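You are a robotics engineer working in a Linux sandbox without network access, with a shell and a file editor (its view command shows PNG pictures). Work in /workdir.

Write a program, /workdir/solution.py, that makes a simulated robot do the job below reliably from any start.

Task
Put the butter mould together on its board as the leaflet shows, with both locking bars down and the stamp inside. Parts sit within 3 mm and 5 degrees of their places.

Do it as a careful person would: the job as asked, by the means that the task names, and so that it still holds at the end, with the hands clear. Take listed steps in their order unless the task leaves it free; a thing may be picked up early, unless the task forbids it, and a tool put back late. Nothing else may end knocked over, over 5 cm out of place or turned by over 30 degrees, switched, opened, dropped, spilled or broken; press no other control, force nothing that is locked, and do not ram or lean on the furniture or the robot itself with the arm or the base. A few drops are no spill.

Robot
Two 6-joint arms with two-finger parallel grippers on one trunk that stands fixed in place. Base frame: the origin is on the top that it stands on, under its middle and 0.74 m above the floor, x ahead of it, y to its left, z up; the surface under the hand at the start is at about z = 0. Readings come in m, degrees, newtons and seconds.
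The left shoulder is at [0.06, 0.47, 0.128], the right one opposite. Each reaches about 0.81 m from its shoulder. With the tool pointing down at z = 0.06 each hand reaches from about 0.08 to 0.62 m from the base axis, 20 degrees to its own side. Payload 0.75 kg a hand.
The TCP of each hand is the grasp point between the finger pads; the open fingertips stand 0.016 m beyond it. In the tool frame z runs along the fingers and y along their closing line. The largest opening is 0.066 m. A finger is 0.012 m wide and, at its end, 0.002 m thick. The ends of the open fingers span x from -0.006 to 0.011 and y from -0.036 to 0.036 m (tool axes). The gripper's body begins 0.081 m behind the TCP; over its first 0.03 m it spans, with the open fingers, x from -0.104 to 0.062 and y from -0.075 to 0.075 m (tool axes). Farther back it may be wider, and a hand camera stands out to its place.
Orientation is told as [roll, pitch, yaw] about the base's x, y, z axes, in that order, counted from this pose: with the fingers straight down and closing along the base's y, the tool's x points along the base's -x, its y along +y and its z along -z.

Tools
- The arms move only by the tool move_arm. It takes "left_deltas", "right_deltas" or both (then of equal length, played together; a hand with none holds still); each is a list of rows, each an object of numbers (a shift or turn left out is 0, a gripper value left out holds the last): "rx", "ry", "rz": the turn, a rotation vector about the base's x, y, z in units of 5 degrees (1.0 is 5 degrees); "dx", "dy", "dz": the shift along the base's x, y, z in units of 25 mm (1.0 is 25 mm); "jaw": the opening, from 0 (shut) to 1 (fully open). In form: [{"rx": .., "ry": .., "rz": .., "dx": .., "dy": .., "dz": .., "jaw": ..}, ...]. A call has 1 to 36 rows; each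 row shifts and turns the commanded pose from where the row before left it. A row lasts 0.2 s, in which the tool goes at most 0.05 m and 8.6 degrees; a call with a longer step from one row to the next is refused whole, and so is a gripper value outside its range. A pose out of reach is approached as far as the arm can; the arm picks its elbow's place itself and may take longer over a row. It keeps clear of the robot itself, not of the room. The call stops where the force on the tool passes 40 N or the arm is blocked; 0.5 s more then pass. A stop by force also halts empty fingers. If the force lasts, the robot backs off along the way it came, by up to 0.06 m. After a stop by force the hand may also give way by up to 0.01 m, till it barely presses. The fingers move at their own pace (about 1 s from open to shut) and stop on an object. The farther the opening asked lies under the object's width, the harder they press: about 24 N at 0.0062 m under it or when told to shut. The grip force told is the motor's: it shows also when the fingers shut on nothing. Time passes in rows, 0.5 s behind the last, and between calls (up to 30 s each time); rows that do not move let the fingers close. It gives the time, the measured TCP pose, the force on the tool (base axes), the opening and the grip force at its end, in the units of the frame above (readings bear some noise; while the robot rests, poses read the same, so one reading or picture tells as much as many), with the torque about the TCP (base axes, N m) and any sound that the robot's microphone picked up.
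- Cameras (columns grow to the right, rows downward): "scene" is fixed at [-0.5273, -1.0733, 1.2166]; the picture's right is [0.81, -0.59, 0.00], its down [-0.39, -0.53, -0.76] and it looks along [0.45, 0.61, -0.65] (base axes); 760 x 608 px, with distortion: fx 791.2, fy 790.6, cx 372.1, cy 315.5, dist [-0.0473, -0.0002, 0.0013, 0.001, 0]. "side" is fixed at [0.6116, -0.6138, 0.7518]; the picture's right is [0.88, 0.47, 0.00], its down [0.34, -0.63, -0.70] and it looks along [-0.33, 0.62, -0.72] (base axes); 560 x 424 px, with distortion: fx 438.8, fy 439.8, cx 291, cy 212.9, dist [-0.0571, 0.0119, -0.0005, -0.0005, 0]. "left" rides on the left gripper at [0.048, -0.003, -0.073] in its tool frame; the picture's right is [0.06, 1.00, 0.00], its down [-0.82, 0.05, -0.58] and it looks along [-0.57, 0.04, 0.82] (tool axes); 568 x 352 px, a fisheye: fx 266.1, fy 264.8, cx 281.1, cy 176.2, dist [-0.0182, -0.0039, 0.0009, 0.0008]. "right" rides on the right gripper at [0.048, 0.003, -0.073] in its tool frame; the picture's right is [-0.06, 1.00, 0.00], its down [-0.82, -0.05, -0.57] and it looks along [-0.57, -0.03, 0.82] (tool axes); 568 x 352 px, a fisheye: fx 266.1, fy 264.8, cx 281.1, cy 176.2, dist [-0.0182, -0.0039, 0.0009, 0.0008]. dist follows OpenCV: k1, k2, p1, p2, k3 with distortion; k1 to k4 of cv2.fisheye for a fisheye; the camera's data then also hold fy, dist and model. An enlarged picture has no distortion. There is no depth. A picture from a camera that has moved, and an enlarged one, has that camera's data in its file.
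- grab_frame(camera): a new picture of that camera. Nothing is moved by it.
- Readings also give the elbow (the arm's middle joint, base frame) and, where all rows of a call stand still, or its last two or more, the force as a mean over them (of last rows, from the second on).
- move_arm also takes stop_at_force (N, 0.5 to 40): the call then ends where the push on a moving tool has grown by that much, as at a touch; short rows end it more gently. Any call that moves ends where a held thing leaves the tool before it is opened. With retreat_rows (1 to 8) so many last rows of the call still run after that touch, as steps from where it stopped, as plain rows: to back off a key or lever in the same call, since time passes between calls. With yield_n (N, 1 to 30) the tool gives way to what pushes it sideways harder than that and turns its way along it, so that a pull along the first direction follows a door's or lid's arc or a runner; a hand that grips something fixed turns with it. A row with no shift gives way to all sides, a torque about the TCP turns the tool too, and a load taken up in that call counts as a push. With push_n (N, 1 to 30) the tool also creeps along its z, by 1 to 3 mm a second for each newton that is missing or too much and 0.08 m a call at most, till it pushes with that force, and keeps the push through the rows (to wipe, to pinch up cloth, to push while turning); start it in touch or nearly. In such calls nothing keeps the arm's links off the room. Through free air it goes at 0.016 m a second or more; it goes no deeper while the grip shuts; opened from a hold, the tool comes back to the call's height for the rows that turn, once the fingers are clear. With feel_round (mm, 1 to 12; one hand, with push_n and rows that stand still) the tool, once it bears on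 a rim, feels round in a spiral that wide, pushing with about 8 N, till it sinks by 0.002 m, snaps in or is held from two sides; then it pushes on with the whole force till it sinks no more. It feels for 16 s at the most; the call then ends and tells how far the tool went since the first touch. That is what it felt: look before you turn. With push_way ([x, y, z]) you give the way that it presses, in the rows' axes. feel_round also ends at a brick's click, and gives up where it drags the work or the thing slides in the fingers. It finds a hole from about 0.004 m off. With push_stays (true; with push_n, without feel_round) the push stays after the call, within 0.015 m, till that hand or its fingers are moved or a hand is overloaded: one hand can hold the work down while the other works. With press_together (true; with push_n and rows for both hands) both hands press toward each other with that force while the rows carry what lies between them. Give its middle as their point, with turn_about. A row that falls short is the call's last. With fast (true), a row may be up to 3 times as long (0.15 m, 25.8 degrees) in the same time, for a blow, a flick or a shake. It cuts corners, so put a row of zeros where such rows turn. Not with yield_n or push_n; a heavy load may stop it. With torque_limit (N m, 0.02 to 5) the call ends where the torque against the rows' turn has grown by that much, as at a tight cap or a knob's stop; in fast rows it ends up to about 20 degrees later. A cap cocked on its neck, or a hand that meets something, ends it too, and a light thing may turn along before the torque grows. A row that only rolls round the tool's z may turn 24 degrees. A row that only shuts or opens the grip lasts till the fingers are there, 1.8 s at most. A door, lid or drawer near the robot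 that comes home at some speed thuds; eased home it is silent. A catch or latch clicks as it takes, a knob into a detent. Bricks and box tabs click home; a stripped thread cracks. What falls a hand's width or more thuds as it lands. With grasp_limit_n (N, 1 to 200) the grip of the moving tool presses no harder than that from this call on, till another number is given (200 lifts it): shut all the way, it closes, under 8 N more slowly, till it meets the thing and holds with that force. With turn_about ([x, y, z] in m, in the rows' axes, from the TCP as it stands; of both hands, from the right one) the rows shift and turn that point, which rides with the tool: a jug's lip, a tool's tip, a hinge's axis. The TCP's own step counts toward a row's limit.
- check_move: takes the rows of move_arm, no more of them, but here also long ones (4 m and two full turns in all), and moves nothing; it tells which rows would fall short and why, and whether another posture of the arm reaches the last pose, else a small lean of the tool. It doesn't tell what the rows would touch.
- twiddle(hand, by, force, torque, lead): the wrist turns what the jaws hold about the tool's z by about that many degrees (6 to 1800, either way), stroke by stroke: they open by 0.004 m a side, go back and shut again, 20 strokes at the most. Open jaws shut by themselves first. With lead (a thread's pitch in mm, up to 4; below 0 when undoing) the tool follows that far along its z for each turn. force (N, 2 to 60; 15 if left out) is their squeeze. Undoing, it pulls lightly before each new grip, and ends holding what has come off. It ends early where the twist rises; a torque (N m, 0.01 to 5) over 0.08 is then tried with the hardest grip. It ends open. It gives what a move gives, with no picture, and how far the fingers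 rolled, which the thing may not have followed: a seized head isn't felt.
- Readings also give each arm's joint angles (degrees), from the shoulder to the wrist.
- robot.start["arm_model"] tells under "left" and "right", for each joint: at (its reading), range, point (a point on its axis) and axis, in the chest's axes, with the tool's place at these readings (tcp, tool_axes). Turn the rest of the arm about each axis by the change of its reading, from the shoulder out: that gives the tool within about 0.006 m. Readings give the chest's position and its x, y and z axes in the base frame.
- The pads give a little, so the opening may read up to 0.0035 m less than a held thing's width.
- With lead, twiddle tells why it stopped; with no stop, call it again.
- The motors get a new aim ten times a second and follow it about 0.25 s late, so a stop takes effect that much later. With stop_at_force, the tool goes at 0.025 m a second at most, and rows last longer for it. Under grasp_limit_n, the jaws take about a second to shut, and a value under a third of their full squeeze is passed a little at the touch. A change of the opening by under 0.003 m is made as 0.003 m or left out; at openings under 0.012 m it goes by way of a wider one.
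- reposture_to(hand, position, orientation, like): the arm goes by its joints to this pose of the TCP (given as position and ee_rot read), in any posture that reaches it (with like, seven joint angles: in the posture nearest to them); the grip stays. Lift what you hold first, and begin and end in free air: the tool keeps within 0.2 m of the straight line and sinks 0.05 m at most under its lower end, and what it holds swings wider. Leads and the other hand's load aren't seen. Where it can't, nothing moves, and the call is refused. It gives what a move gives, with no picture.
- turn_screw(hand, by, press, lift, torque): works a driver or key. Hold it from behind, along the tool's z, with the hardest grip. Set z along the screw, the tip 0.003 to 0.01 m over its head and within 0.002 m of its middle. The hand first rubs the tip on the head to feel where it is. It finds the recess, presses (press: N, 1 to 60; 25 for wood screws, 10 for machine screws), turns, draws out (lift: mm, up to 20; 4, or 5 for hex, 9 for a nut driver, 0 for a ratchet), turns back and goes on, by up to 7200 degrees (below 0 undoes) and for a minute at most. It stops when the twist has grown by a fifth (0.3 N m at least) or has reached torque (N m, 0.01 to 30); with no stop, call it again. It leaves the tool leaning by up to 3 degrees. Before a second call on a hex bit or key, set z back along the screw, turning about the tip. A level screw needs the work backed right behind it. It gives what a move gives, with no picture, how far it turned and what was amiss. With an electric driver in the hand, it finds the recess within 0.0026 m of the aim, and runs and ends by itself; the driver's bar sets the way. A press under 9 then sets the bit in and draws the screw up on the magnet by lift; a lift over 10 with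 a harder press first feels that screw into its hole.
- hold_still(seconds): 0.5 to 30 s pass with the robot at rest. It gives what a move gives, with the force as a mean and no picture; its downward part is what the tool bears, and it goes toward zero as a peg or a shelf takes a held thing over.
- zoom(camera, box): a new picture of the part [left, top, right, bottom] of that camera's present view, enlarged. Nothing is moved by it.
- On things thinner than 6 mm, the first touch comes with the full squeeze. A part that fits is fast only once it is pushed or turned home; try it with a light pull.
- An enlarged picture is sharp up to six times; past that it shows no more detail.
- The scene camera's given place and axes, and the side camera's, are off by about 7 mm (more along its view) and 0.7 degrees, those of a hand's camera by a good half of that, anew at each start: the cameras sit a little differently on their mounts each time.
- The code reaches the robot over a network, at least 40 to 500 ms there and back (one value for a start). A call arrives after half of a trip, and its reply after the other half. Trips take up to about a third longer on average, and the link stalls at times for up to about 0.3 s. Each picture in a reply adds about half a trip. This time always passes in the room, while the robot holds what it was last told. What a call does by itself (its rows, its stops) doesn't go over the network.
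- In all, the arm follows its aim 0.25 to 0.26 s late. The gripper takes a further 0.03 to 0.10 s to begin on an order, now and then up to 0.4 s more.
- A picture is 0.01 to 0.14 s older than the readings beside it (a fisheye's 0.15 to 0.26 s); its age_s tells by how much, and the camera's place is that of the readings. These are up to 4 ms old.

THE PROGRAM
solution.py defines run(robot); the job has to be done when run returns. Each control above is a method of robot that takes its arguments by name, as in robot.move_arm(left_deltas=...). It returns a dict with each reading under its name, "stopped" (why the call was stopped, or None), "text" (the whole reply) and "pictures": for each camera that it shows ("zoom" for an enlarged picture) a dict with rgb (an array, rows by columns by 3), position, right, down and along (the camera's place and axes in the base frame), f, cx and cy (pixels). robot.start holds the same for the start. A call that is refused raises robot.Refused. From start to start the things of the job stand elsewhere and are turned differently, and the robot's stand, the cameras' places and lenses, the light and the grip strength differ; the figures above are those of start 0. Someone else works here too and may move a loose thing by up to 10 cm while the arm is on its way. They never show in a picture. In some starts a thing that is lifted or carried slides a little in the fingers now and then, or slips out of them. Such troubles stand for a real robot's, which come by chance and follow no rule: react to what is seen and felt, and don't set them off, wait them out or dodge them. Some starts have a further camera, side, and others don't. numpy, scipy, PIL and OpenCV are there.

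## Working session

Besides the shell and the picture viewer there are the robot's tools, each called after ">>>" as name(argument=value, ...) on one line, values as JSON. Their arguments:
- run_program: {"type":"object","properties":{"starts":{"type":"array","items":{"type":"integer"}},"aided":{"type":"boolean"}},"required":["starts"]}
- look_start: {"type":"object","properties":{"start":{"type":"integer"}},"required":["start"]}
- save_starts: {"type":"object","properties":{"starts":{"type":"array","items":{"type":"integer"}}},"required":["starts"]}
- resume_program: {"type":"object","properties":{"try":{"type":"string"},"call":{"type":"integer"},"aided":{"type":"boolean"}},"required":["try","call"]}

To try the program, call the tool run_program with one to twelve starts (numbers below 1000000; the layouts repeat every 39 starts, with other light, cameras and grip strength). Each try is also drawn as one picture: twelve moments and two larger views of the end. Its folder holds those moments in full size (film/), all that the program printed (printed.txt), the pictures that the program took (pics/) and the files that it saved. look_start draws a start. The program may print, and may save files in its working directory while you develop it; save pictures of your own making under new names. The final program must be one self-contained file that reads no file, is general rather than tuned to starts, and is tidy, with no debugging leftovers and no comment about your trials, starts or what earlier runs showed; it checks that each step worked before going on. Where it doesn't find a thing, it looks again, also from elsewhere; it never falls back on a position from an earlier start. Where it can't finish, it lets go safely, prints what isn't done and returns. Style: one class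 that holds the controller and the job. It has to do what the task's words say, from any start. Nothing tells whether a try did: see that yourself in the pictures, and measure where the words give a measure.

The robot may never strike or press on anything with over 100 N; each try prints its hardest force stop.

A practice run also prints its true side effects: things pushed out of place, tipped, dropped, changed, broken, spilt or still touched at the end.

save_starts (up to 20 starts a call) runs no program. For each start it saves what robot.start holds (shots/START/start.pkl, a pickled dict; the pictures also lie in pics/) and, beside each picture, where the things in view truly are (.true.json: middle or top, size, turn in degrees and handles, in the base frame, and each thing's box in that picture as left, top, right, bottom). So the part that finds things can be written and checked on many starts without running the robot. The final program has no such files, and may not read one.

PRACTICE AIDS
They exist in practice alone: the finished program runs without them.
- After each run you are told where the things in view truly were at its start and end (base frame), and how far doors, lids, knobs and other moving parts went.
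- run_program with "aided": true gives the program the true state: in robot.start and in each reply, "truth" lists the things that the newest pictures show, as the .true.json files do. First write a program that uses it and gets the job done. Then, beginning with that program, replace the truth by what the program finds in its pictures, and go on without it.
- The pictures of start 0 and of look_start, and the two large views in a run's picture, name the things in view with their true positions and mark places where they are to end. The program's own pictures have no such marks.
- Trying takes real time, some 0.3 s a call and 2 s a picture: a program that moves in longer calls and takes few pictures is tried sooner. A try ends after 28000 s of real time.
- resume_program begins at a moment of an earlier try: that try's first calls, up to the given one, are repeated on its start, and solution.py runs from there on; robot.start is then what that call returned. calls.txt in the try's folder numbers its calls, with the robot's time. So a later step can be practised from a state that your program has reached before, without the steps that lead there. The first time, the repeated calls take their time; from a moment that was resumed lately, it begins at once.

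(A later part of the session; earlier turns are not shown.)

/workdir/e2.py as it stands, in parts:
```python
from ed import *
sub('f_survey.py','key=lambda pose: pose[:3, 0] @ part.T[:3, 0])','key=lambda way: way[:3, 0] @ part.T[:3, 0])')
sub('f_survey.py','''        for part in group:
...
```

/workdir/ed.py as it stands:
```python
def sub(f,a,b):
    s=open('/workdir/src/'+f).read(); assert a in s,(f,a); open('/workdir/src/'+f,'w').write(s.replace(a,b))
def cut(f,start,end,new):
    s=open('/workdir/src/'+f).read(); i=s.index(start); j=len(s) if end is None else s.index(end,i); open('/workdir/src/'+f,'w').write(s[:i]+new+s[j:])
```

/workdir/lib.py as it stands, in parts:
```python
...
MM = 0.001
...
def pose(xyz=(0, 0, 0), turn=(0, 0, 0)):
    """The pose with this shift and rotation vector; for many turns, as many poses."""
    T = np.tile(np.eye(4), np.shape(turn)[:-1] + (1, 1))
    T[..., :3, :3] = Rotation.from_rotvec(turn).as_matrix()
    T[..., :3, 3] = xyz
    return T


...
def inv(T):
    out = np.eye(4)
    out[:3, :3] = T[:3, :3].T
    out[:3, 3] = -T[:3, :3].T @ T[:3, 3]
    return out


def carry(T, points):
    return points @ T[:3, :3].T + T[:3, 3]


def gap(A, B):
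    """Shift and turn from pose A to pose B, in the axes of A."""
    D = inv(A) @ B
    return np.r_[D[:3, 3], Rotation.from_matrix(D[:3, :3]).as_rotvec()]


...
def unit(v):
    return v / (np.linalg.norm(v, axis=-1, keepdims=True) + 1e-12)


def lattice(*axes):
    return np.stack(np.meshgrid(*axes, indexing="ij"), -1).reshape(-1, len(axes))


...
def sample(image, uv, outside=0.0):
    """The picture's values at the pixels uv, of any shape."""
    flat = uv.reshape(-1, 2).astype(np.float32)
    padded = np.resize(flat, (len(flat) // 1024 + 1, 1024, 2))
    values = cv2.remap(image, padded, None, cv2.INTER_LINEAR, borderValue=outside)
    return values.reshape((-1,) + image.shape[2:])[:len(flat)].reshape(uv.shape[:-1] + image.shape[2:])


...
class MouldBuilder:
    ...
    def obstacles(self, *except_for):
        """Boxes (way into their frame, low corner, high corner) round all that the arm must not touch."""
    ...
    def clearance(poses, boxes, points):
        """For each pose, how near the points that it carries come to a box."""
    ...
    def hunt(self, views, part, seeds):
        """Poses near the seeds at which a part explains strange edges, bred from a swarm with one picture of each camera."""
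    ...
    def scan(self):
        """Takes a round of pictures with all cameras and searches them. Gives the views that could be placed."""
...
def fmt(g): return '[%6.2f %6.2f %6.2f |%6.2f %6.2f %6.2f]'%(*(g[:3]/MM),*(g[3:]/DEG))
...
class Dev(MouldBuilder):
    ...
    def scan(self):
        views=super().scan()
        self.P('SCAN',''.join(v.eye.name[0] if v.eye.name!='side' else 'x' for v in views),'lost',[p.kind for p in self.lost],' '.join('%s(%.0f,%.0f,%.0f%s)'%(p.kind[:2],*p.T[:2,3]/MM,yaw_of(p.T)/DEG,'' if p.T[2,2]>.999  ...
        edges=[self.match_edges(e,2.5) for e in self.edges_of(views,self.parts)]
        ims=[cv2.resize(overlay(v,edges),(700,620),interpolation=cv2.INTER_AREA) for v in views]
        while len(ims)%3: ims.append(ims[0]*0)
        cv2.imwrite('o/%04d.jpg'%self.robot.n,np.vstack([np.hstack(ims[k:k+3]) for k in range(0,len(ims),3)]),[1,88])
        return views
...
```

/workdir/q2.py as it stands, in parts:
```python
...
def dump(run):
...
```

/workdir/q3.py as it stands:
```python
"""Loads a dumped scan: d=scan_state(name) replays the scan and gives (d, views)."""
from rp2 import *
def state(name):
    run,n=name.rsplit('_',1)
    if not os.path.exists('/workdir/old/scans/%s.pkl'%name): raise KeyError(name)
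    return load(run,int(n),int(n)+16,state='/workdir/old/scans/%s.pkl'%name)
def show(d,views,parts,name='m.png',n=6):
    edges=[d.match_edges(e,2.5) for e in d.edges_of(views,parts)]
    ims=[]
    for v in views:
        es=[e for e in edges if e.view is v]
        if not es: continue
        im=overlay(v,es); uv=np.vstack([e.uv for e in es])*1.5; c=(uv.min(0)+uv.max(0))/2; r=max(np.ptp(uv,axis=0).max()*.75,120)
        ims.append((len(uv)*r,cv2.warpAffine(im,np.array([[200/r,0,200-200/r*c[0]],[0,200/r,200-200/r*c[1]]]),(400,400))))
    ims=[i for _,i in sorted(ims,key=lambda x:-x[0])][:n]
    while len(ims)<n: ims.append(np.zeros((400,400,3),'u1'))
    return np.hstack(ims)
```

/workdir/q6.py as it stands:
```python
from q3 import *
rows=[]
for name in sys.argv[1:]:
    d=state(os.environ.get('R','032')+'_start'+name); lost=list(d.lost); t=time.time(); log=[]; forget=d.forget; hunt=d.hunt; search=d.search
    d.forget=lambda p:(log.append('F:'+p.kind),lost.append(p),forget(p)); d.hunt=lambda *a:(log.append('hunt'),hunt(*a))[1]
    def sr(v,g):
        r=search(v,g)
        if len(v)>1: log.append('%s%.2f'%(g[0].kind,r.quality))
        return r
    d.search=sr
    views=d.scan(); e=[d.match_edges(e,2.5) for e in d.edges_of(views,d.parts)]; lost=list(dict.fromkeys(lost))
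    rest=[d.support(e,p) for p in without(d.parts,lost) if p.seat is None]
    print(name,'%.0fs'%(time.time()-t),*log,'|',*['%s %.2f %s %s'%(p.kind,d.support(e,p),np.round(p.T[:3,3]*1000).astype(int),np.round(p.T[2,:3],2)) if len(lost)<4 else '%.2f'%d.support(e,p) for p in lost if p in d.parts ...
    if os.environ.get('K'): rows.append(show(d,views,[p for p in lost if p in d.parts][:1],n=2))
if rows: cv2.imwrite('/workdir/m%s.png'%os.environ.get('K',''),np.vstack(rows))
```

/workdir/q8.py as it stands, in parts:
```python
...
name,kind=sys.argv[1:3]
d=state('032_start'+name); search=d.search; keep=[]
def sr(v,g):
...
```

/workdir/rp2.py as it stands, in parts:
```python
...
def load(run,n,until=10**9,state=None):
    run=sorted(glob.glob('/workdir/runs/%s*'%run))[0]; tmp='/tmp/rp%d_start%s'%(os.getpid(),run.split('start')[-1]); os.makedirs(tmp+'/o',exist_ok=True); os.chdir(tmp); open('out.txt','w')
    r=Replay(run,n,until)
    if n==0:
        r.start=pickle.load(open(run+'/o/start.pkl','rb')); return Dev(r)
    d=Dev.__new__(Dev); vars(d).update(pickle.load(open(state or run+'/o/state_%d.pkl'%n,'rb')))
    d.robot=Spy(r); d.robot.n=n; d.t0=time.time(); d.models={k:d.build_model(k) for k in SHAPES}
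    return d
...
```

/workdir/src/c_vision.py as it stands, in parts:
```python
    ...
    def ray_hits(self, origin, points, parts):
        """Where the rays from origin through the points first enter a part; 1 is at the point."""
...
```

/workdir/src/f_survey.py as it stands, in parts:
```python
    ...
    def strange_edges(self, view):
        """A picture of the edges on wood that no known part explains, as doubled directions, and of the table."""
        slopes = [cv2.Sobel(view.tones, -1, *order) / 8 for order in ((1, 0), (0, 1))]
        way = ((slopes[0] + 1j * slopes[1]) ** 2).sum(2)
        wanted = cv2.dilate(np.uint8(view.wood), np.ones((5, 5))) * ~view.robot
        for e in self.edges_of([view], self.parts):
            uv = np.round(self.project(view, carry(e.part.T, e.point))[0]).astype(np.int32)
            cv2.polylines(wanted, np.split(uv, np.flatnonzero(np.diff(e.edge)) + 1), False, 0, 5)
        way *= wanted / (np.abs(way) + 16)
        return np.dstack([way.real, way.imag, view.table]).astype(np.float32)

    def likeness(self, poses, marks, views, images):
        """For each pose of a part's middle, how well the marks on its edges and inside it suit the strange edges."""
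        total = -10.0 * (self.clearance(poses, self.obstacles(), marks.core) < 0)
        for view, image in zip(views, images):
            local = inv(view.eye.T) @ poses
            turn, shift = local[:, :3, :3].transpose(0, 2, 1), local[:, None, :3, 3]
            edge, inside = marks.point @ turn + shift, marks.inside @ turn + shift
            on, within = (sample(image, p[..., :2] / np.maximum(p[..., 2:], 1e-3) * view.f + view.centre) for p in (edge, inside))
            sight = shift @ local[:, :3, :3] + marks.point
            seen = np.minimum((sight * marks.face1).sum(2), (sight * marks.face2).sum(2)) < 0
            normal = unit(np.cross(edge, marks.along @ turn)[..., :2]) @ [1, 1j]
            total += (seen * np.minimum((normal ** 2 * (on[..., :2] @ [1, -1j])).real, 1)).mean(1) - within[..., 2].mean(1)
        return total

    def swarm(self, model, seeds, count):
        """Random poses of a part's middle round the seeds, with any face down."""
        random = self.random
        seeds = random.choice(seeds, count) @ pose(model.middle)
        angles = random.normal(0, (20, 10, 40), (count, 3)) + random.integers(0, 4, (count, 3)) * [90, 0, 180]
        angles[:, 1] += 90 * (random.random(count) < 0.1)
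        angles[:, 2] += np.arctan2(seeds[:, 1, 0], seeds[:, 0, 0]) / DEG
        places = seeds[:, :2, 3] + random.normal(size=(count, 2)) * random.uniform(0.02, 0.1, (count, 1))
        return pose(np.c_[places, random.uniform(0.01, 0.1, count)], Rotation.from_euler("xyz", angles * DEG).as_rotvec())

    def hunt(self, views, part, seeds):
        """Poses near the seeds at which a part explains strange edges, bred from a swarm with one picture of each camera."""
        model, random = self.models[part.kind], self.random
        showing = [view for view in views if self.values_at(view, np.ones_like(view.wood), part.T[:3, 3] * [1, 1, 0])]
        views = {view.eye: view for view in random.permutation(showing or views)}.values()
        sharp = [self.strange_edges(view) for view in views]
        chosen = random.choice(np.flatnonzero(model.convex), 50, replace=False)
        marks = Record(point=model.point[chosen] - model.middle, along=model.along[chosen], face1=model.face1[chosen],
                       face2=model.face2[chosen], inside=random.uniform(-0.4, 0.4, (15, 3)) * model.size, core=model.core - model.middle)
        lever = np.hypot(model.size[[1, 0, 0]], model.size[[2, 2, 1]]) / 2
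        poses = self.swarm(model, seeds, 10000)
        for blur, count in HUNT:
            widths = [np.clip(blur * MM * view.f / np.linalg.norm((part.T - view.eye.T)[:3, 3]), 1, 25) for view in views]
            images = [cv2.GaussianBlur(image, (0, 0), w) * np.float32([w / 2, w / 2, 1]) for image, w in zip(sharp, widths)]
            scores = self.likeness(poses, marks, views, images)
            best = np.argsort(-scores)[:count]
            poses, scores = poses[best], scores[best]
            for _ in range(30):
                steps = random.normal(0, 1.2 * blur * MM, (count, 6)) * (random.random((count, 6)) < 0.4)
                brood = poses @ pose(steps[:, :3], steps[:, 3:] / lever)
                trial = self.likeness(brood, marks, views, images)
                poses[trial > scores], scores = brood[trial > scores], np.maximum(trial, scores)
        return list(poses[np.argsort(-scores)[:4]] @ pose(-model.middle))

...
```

```bash
cd /workdir; cat > q11.py <<'E'
from q3 import *
d=state('033_start202_0327'); d.scan(); true=[p for p in d.parts if p.kind=='end' and p.seat is None][0].T; rel=inv(d.board.T)@true
print(fmt(gap(np.eye(4),rel))); pickle.dump(rel,open('/workdir/old/rel202.pkl','wb'))
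E
cat > q12.py <<'E'
from q3 import *
rel=pickle.load(open('/workdir/old/rel202.pkl','rb'))
d=state('033_start202_'+sys.argv[1]); lk=d.likeness; hunt=d.hunt; last={}
def like(poses,marks,views,images):
    r=lk(poses,marks,views,images); key=id(images[0])
    T=(d.board.T@rel@pose(d.models['end'].middle))[None]
    last[key]=(images,len(poses),max(r.max(),last.get(key,(0,0,-9))[2]),lk(T,marks,views,images)[0],len(views)); return r
def h(*a):
    last.clear(); r=hunt(*a); print(' | '.join('%d: %.2f true %.2f'%v[1:4] for v in last.values()),list(last.values())[0][4],np.round(carry(inv(d.board.T)@r[0],d.models['end'].middle)*1000)); return r
d.likeness=like; d.hunt=h; d.scan()
E
OMP_NUM_THREADS=1 python3 q11.py; (OMP_NUM_THREADS=1 python3 q12.py 0294 > a.txt & OMP_NUM_THREADS=1 python3 q12.py 0358 > b.txt; wait); cat a.txt b.txt
```

```text
[ 56.00 -28.95  27.60 |  0.92 126.48 127.30]
1000: 1.83 true 0.69 | 400: 1.59 true 0.62 | 150: 1.40 true 0.58 | 50: 1.08 true 0.51 | 20: 0.67 true 0.38 3 [ 46. -18.  66.]
1000: 1.77 true 0.69 | 400: 1.59 true 0.58 | 150: 1.52 true 0.54 | 50: 1.19 true 0.47 | 20: 0.76 true 0.36 3 [-27.  63.  70.]
1000: 1.40 true 0.72 | 400: 1.36 true 0.63 | 150: 1.23 true 0.60 | 50: 1.07 true 0.58 | 20: 0.77 true 0.49 3 [ 52. -17.  70.]
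1000: 1.64 true 0.68 | 400: 1.51 true 0.61 | 150: 1.39 true 0.59 | 50: 1.08 true 0.57 | 20: 0.78 true 0.50 3 [ 43. -20.  65.]
1000: 1.43 true 0.64 | 400: 1.30 true 0.62 | 150: 1.17 true 0.60 | 50: 0.94 true 0.57 | 20: 0.63 true 0.49 3 [70. 11. 35.]
1000: 1.59 true 0.75 | 400: 1.33 true 0.69 | 150: 1.13 true 0.65 | 50: 0.86 true 0.56 | 20: 0.53 true 0.42 3 [ 3. 56. 59.]
1000: 1.56 true 0.98 | 400: 1.52 true 0.82 | 150: 1.39 true 0.72 | 50: 1.01 true 0.59 | 20: 0.67 true 0.40 3 [18. 53. 36.]
1000: 1.75 true 0.83 | 400: 1.71 true 0.68 | 150: 1.54 true 0.61 | 50: 1.20 true 0.52 | 20: 0.70 true 0.37 3 [21. 57. 59.]
1000: 1.59 true 0.68 | 400: 1.49 true 0.60 | 150: 1.33 true 0.54 | 50: 0.99 true 0.44 | 20: 0.59 true 0.30 3 [-15.  57.  59.]
1000: 1.57 true 0.97 | 400: 1.41 true 0.84 | 150: 1.28 true 0.74 | 50: 1.11 true 0.58 | 20: 0.75 true 0.37 3 [-9. 57. 59.]
```

```bash
cd /workdir; cp src/f_survey.py old/f_survey_a.py; python3 - <<'E'
from ed import *
cut('f_survey.py',"    def likeness(","    def swarm(",'''    def depth_of_known(self, view):
        """A picture of how far ahead of the camera the known parts lie."""
        pixels = lattice(*[np.arange(1, size, 3) for size in view.size])
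        points = carry(view.eye.T, np.c_[(pixels - view.centre) / view.f, np.ones(len(pixels))])
        depth = self.ray_hits(view.eye.T[:3, 3], points, self.parts).reshape((view.size[0] + 1) // 3, -1).T
        return cv2.resize(np.float32(np.minimum(depth, 9)), None, fx=3, fy=3, interpolation=cv2.INTER_NEAREST)

    def likeness(self, poses, marks, views, images):
        """For each pose of a part's middle, how well the marks on its edges and inside it suit the strange edges."""
        total = -10.0 * (self.clearance(poses, self.obstacles(), marks.core) < 0)
        for view, image in zip(views, images):
            local = inv(view.eye.T) @ poses
            turn, shift = local[:, :3, :3].transpose(0, 2, 1), local[:, None, :3, 3]
            edge, inside = marks.point @ turn + shift, marks.inside @ turn + shift
            on, within = (sample(image, p[..., :2] / np.maximum(p[..., 2:], 1e-3) * view.f + view.centre) for p in (edge, inside))
            sight = shift @ local[:, :3, :3] + marks.point
            seen = np.minimum((sight * marks.face1).sum(2), (sight * marks.face2).sum(2)) < 0
            seen &= edge[..., 2] < on[..., 3] + 5 * MM
            normal = unit(np.cross(edge, marks.along @ turn)[..., :2]) @ [1, 1j]
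            total += (seen * np.minimum((normal ** 2 * (on[..., :2] @ [1, -1j])).real, 1)).mean(1) - within[..., 2].mean(1)
        return total

''')
sub('f_survey.py','''        sharp = [self.strange_edges(view) for view in views]
''','''        sharp, depths = [self.strange_edges(view) for view in views], [self.depth_of_known(view) for view in views]
''')
sub('f_survey.py','''            scores = self.likeness(poses''','''            images = [np.dstack([i, d[:i.shape[0], :i.shape[1]]]) for i, d in zip(images, depths)]
            scores = self.likeness(poses''')
sub('f_survey.py','''np.arange(1, size, 3) for size in view.size''','''np.arange(1, size + 2, 3) for size in view.size''')
sub('f_survey.py','''reshape((view.size[0] + 1) // 3, -1)''','''reshape(view.size[0] // 3 + 1, -1)''')
E
python3 build.py lib;  (OMP_NUM_THREADS=1 python3 q12.py 0294 > a.txt & OMP_NUM_THREADS=1 python3 q12.py 0358 > b.txt; wait); cat a.txt b.txt
```

```text
1000: 1.75 true 0.19 | 400: 1.60 true 0.34 | 150: 1.42 true 0.41 | 50: 1.10 true 0.42 | 20: 0.70 true 0.34 3 [ 45. -20.  62.]
1000: 1.69 true 0.22 | 400: 1.54 true 0.34 | 150: 1.44 true 0.40 | 50: 1.19 true 0.41 | 20: 0.74 true 0.34 3 [-18.  63.  72.]
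1000: 1.34 true 0.25 | 400: 1.32 true 0.40 | 150: 1.21 true 0.46 | 50: 1.05 true 0.51 | 20: 0.81 true 0.46 3 [ 57. -19.  64.]
1000: 1.54 true 0.20 | 400: 1.46 true 0.35 | 150: 1.31 true 0.43 | 50: 1.05 true 0.49 | 20: 0.77 true 0.47 3 [ 47. -20.  63.]
1000: 1.41 true 0.28 | 400: 1.32 true 0.43 | 150: 1.16 true 0.49 | 50: 0.92 true 0.52 | 20: 0.63 true 0.47 3 [ 57. -21.  61.]
1000: 1.45 true 0.39 | 400: 1.27 true 0.50 | 150: 1.06 true 0.53 | 50: 0.84 true 0.50 | 20: 0.55 true 0.40 3 [22. 58. 63.]
1000: 1.49 true 0.44 | 400: 1.41 true 0.52 | 150: 1.26 true 0.55 | 50: 0.98 true 0.51 | 20: 0.62 true 0.38 3 [-13.  65.  76.]
1000: 1.65 true 0.28 | 400: 1.52 true 0.38 | 150: 1.40 true 0.43 | 50: 1.14 true 0.43 | 20: 0.69 true 0.34 3 [23. 58. 61.]
1000: 1.47 true 0.37 | 400: 1.33 true 0.44 | 150: 1.21 true 0.45 | 50: 1.00 true 0.40 | 20: 0.61 true 0.29 3 [-1. 57. 59.]
1000: 1.49 true 0.53 | 400: 1.41 true 0.61 | 150: 1.23 true 0.61 | 50: 1.13 true 0.52 | 20: 0.76 true 0.36 3 [24. 55. 57.]
```

```bash
cd /workdir; cp old/f_survey_a.py src/f_survey.py; python3 build.py lib; cat > q13.py <<'E'
from q3 import *
d=state('033_start202_0358')
def h(views,part,seeds):
    ims=[]
    for v in views:
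        s=d.strange_edges(v); m=np.hypot(s[...,0],s[...,1]); im=v.rgb[:,:,::-1]*.7; im[...,2]+=m*255
        if m.sum()>50: ims.append(cv2.resize(np.clip(im,0,255).astype('u1'),(660,560)))
    while len(ims)<6: ims.append(ims[0]*0)
    cv2.imwrite('/workdir/m.png',np.vstack([np.hstack(ims[:3]),np.hstack(ims[-3:])])); sys.exit()
d.hunt=h; d.scan()
E
OMP_NUM_THREADS=1 python3 q13.py
```

```text
(no output)
```

View /workdir/m.png

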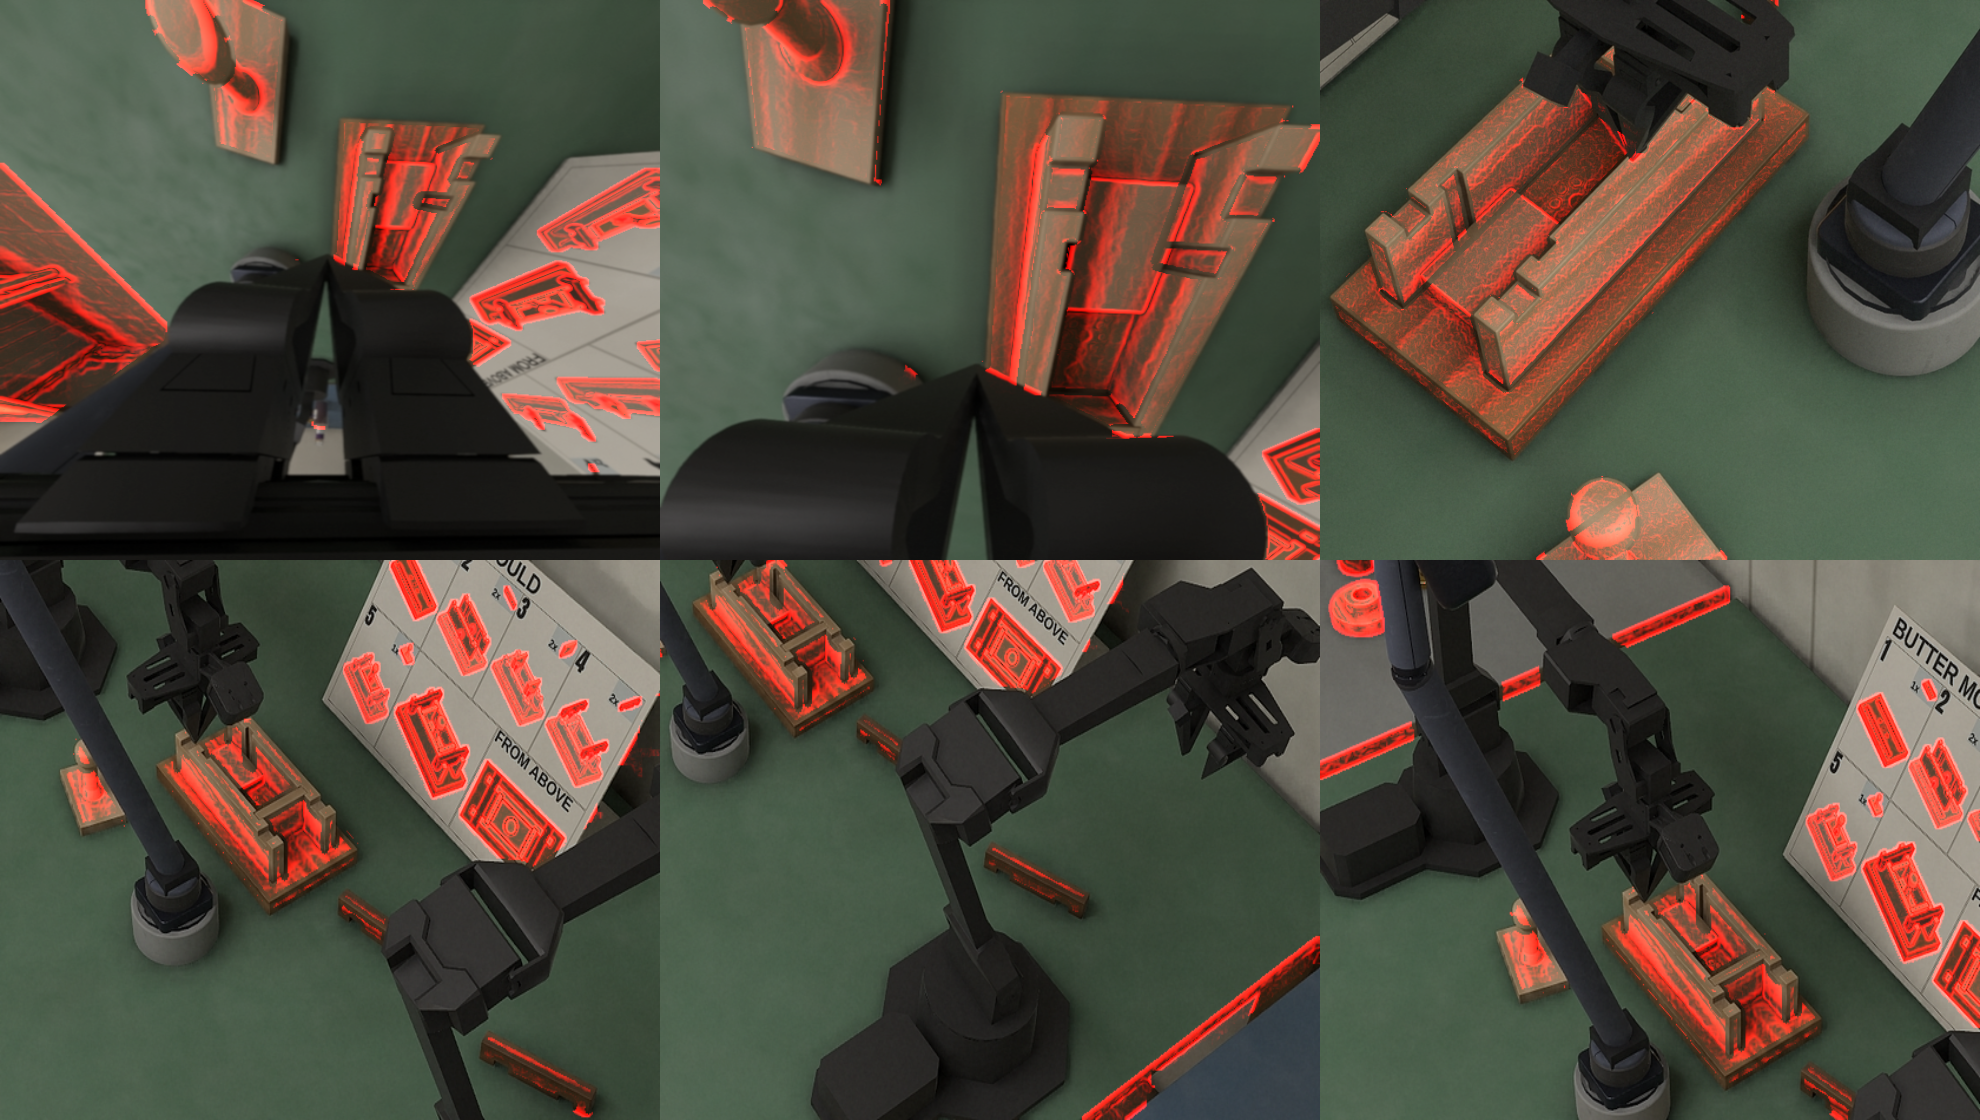

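```bash
cd /workdir; python3 - <<'E'
from ed import *
sub('f_survey.py','''        slopes = [cv2.Sobel(view.tones, -1, *order) / 8 for order in ((1, 0), (0, 1))]
''','''        steps = view.tones - cv2.GaussianBlur(view.tones, (0, 0), 3)
        slopes = [cv2.Sobel(steps, -1, *order) / 8 for order in ((1, 0), (0, 1))]
''')
E
python3 build.py lib;  (OMP_NUM_THREADS=1 python3 q12.py 0294 > a.txt & OMP_NUM_THREADS=1 python3 q12.py 0358 > b.txt; wait); cat a.txt b.txt; python3 q13.py
```

```text
1000: 1.03 true 0.55 | 400: 0.93 true 0.55 | 150: 0.82 true 0.52 | 50: 0.64 true 0.44 | 20: 0.45 true 0.30 3 [56. -6. 37.]
1000: 0.84 true 0.59 | 400: 0.86 true 0.60 | 150: 0.74 true 0.57 | 50: 0.60 true 0.48 | 20: 0.39 true 0.35 3 [56. -4. 34.]
1000: 1.13 true 0.82 | 400: 1.01 true 0.76 | 150: 0.82 true 0.69 | 50: 0.69 true 0.55 | 20: 0.42 true 0.36 3 [38. 57. 71.]
1000: 1.31 true 0.71 | 400: 1.15 true 0.64 | 150: 0.94 true 0.58 | 50: 0.71 true 0.47 | 20: 0.48 true 0.31 3 [ 9. 57. 56.]
1000: 1.22 true 0.53 | 400: 1.01 true 0.53 | 150: 0.85 true 0.49 | 50: 0.64 true 0.38 | 20: 0.40 true 0.24 3 [20. 57. 55.]
1000: 0.96 true 0.61 | 400: 0.83 true 0.61 | 150: 0.77 true 0.56 | 50: 0.62 true 0.45 | 20: 0.43 true 0.30 3 [31. 56. 55.]
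```

View /workdir/m.png

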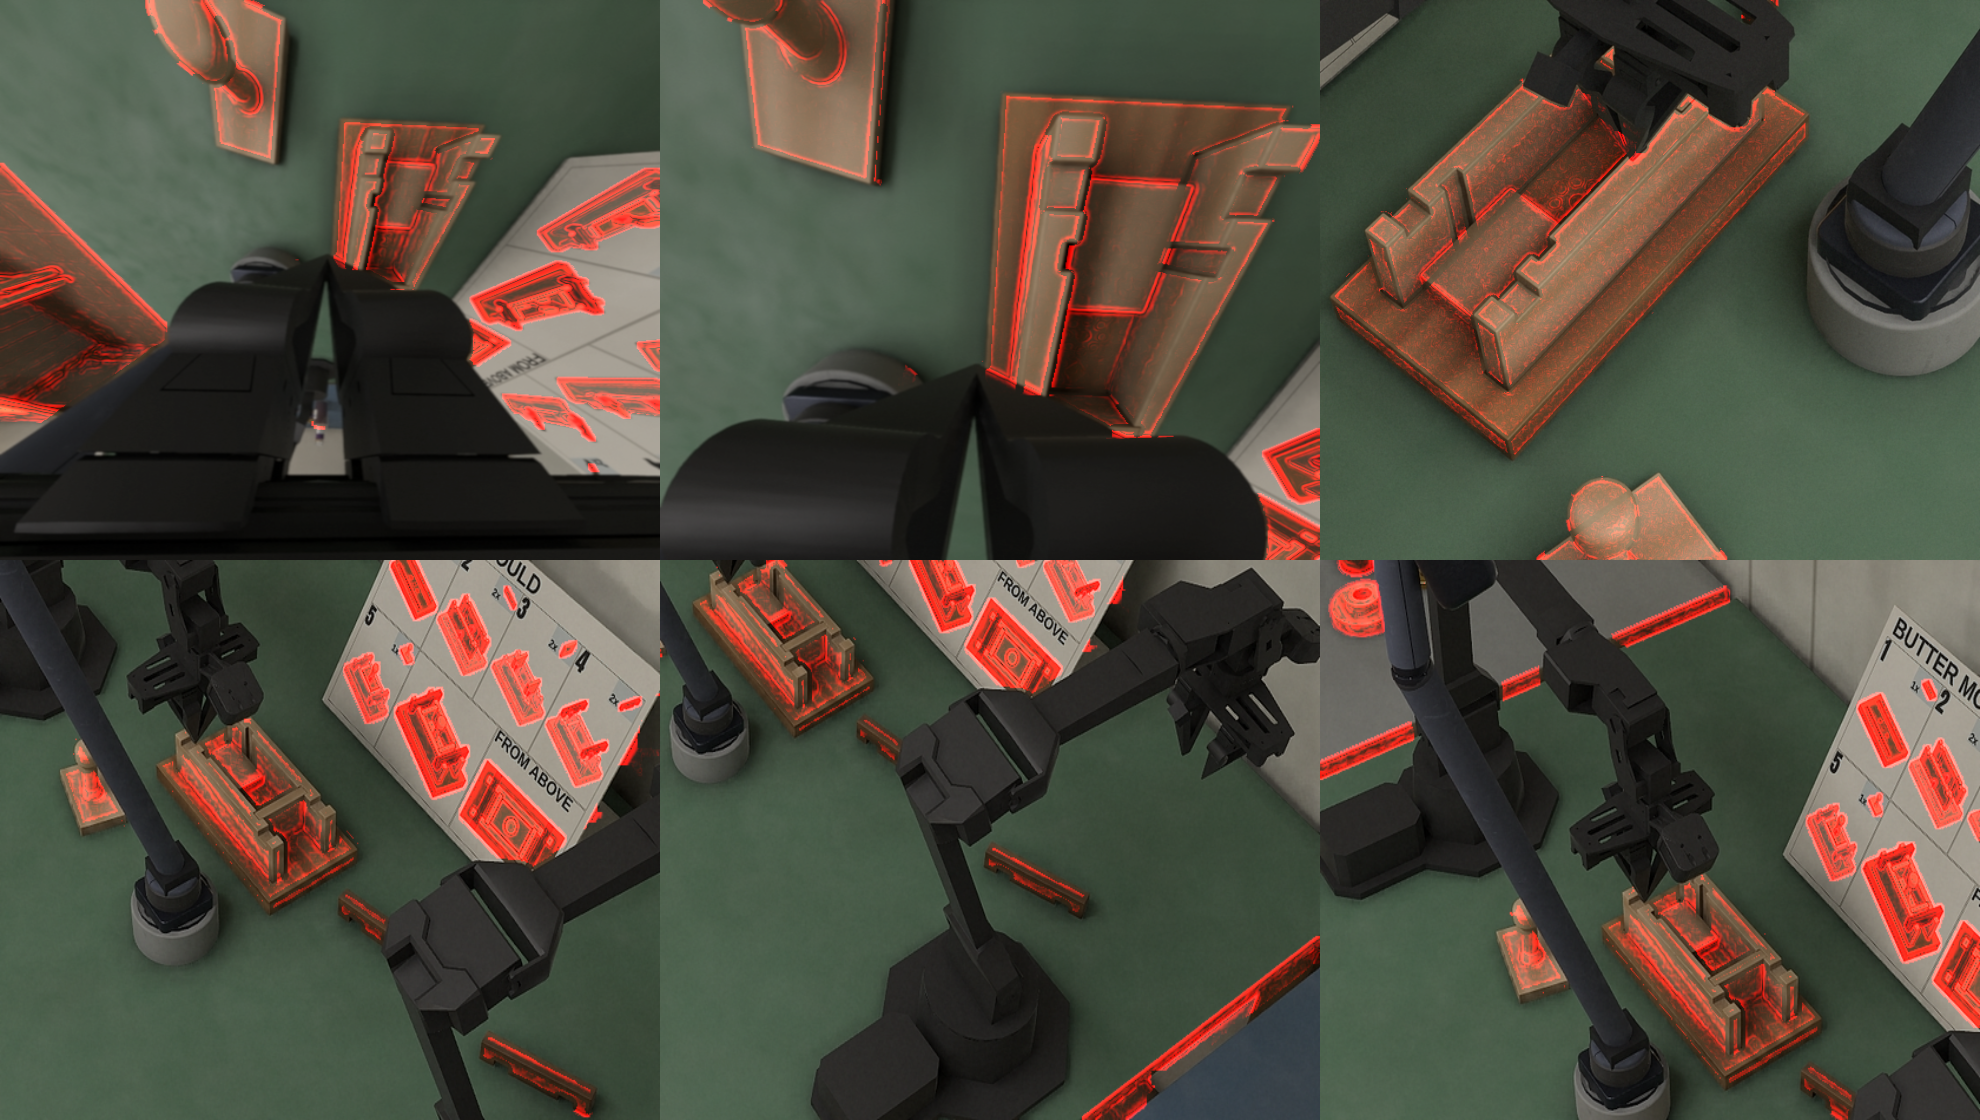

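```bash
cd /workdir; cp old/f_survey_a.py src/f_survey.py; python3 - <<'E'
from ed import *
sub('f_survey.py','''        way *= wanted / (np.abs(way) + 16)
''','''        sharp = cv2.morphologyEx(np.sqrt(np.abs(way)), cv2.MORPH_TOPHAT, np.ones((5, 5))) ** 2
        way = np.exp(1j * np.angle(way)) * wanted * sharp / (sharp + 9)
''')
E
python3 build.py lib;  (OMP_NUM_THREADS=1 python3 q12.py 0294 > a.txt & OMP_NUM_THREADS=1 python3 q12.py 0358 > b.txt; wait); cat a.txt b.txt; python3 q13.py
```

```text
1000: 0.79 true 0.44 | 400: 0.76 true 0.45 | 150: 0.66 true 0.44 | 50: 0.63 true 0.40 | 20: 0.47 true 0.30 3 [57.  1. 35.]
1000: 1.38 true 0.46 | 400: 1.17 true 0.45 | 150: 0.96 true 0.44 | 50: 0.79 true 0.39 | 20: 0.62 true 0.30 3 [ 8. 54. 41.]
1000: 0.92 true 0.53 | 400: 0.84 true 0.53 | 150: 0.78 true 0.52 | 50: 0.76 true 0.48 | 20: 0.61 true 0.40 3 [61.  5. 43.]
1000: 0.89 true 0.50 | 400: 0.83 true 0.51 | 150: 0.74 true 0.51 | 50: 0.70 true 0.49 | 20: 0.52 true 0.43 3 [ 49. -20.  63.]
1000: 0.69 true 0.51 | 400: 0.67 true 0.54 | 150: 0.63 true 0.55 | 50: 0.55 true 0.51 | 20: 0.42 true 0.43 3 [56. -3. 27.]
1000: 0.78 true 0.53 | 400: 0.68 true 0.54 | 150: 0.63 true 0.52 | 50: 0.53 true 0.46 | 20: 0.36 true 0.36 3 [57.  0. 32.]
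1000: 1.02 true 0.64 | 400: 0.88 true 0.60 | 150: 0.77 true 0.56 | 50: 0.67 true 0.47 | 20: 0.50 true 0.34 3 [-22.  57.  59.]
1000: 1.05 true 0.55 | 400: 0.89 true 0.50 | 150: 0.81 true 0.47 | 50: 0.64 true 0.41 | 20: 0.48 true 0.30 3 [-0. 63. 71.]
1000: 0.92 true 0.41 | 400: 0.82 true 0.41 | 150: 0.73 true 0.40 | 50: 0.60 true 0.34 | 20: 0.45 true 0.25 3 [-24.  57.  58.]
1000: 0.87 true 0.52 | 400: 0.77 true 0.50 | 150: 0.72 true 0.48 | 50: 0.63 true 0.41 | 20: 0.48 true 0.29 3 [24. 56. 56.]
```

View /workdir/m.png

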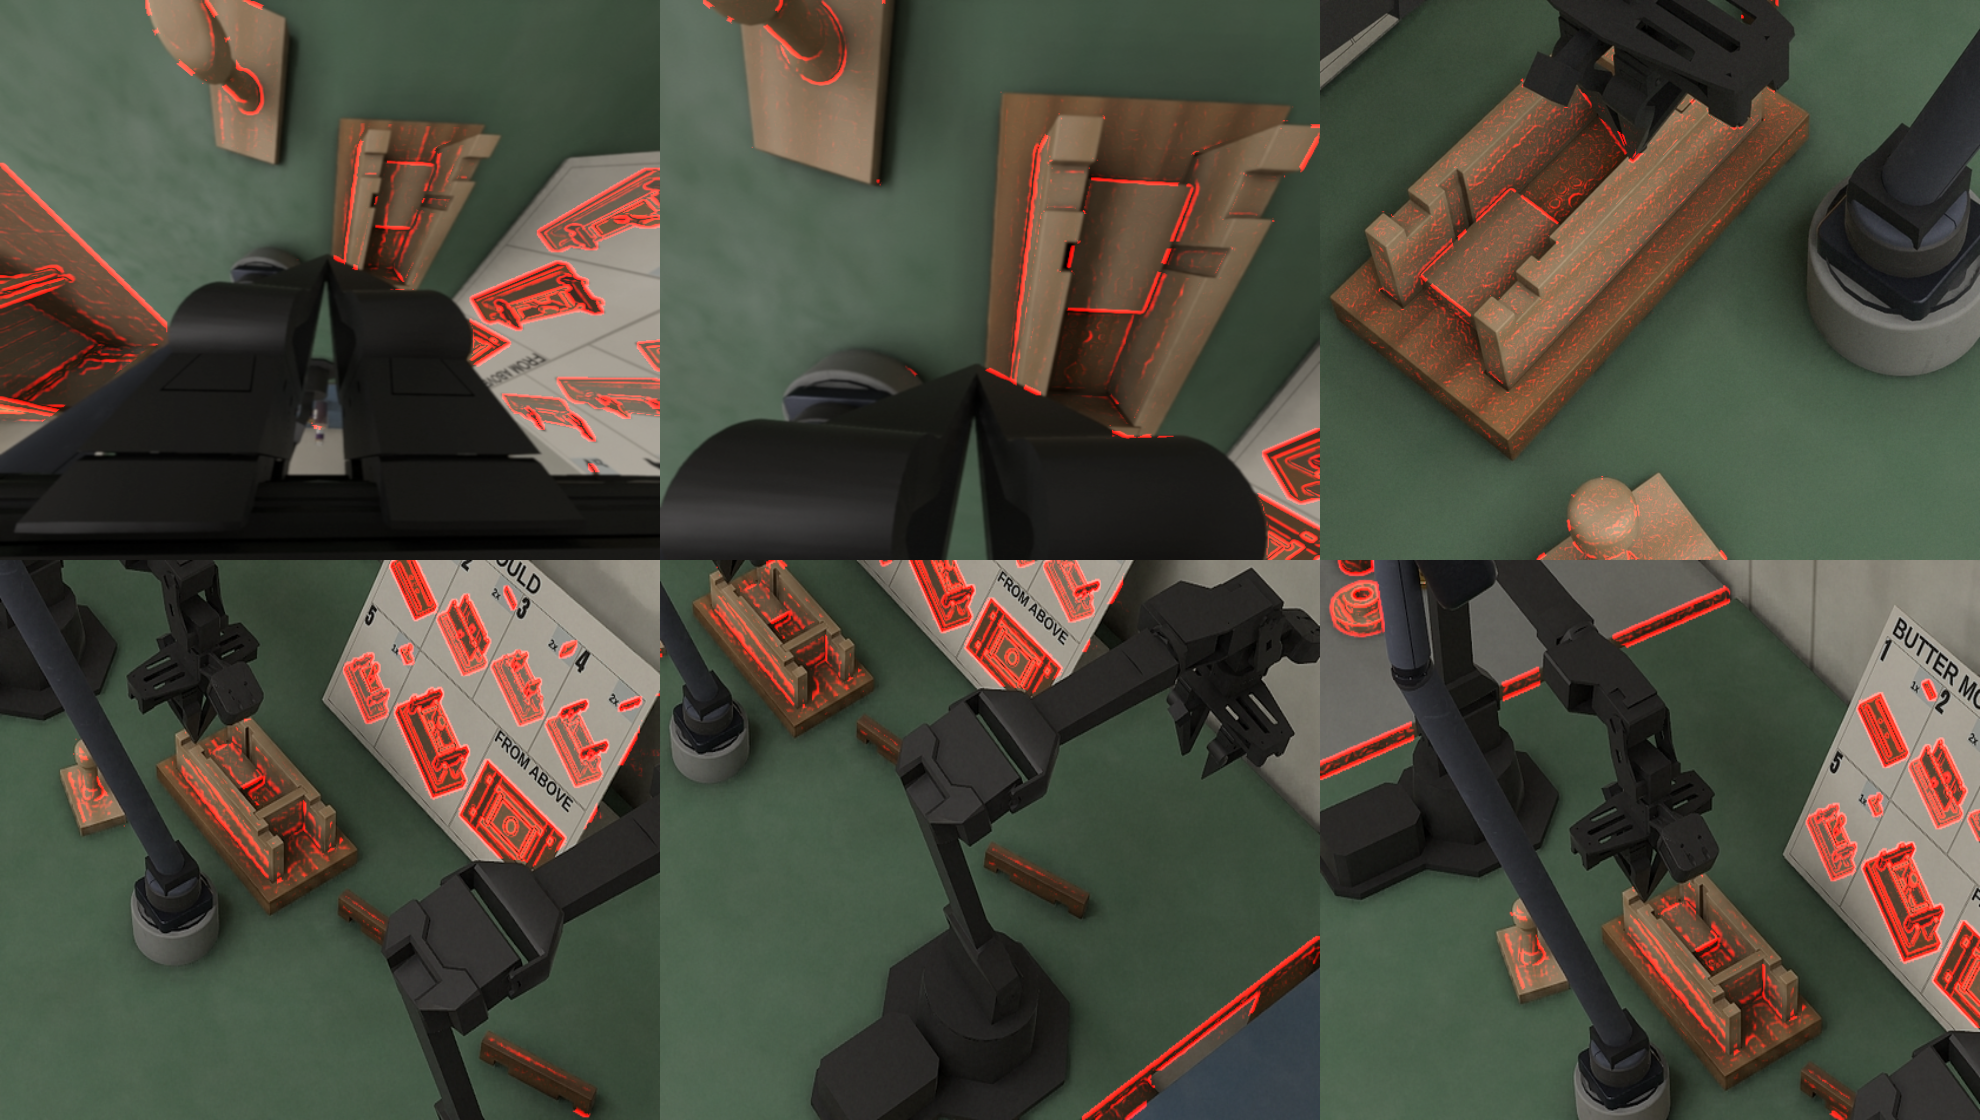

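```bash
cd /workdir; mkdir -p /tmp/A /tmp/B; cp lib.py /tmp/B/lib.py; cp src/f_survey.py old/f_survey_b.py; cp src_033/f_survey.py src/f_survey.py; python3 build.py lib; cp lib.py /tmp/A/lib.py; cp old/f_survey_b.py src/f_survey.py; python3 build.py lib
for v in A B; do cp rp2.py q3.py q6.py /tmp/$v/; done
L32=$(ls old/scans | grep ^032 | grep -v _0002 | sed 's/032_start//; s/.pkl//'); L33=$(ls old/scans | grep ^033 | grep -v _0002 | sed 's/033_start//; s/.pkl//')
for v in A B; do (cd /tmp/$v; export OMP_NUM_THREADS=1; R=033 python3 q6.py $L33 > res.txt 2>&1; R=032 python3 q6.py $L32 >> res.txt 2>&1) & done; wait; wc -l /tmp/A/res.txt /tmp/B/res.txt
```

```text
Still running in the background as job /tmp/bash_jobs.1000/fc7dc47b1fab (pid 11823).
```

```bash
wc -l /tmp/A/res.txt /tmp/B/res.txt; ls /tmp/bash_jobs.1000/fc7dc47b1fab; pgrep -fa q6.py | cut -c1-80; head -13 /tmp/A/res.txt | cut -c1-170; echo; head -13 /tmp/B/res.txt | cut -c1-170
```

```text
  106 /tmp/A/res.txt
  105 /tmp/B/res.txt
  211 total
pid
stderr
stdout
waiter
202_0030 7s | side 0.99 [257 121   8] [-0. -1.  0.]  | others 0.96
202_0151 8s | side 0.97 [  46 -183    0] [-0.  0.  1.]  | others 0.96
202_0294 30s hunt hunt hunt hunt hunt end0.68 | LOST end | others 0.98
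202_0308 29s hunt hunt hunt hunt hunt end0.87 | end 0.88 [142 125  37] [ 0.76 -0.47  0.44]  | others 0.98
202_0327 31s hunt hunt hunt hunt hunt end-0.23 | LOST end | others 0.96
202_0342 26s hunt hunt hunt hunt hunt end0.71 | end 0.72 [108  76  49] [ 0.34 -0.41  0.85]  | others 0.97
202_0358 31s hunt hunt hunt hunt hunt end0.63 | LOST end | others 0.97
202_0372 25s hunt hunt hunt hunt hunt end0.77 | end 0.77 [105  92  58] [-0.79  0.4  -0.46]  | others 0.97
202_0390 31s hunt hunt hunt hunt hunt end0.67 | LOST end | others 0.94
202_0404 26s hunt hunt hunt hunt hunt end0.78 | end 0.78 [104  91  59] [-0.83  0.4  -0.39]  | others 0.97
202_0422 28s hunt hunt hunt hunt hunt end0.66 | LOST end | others 0.94
202_0436 27s hunt hunt hunt hunt hunt end0.77 | end 0.77 [104  94  60] [-0.76  0.4  -0.52]  | others 0.98
202_0454 30s hunt hunt hunt hunt hunt end0.64 | LOST end | others 0.95

202_0030 7s | side 0.99 [257 121   8] [-0. -1.  0.]  | others 0.96
202_0151 8s | side 0.97 [  46 -183    0] [-0.  0.  1.]  | others 0.96
202_0294 33s hunt hunt hunt hunt hunt end0.94 | end 0.94 [189 134  27] [0.   1.   0.02]  | others 0.98
202_0308 31s hunt hunt hunt hunt hunt end0.75 | end 0.76 [176 120  55] [ 0.85 -0.29 -0.44]  | others 0.98
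202_0327 24s hunt hunt end0.96 | end 0.97 [137 133  28] [ 0. -1. -0.]  | others 0.96
202_0342 30s hunt hunt hunt hunt hunt end0.68 | LOST end | others 0.97
202_0358 33s hunt hunt hunt hunt hunt end0.55 | LOST end | others 0.97
202_0372 30s hunt hunt hunt hunt hunt end0.75 | end 0.76 [115  54  36] [-0.16  0.43  0.89]  | others 0.97
202_0390 33s hunt hunt hunt hunt hunt end0.66 | LOST end | others 0.94
202_0404 28s hunt hunt hunt hunt hunt end0.73 | end 0.74 [112  37  43] [-0.26 -0.43  0.86]  | others 0.97
202_0422 32s hunt hunt hunt hunt hunt end0.64 | LOST end | others 0.94
202_0436 30s hunt hunt hunt hunt hunt end0.79 | end 0.80 [105  69  55] [ 0.89 -0.43  0.17]  | others 0.98
202_0454 32s hunt hunt hunt hunt hunt end0.66 | LOST end | others 0.95
```

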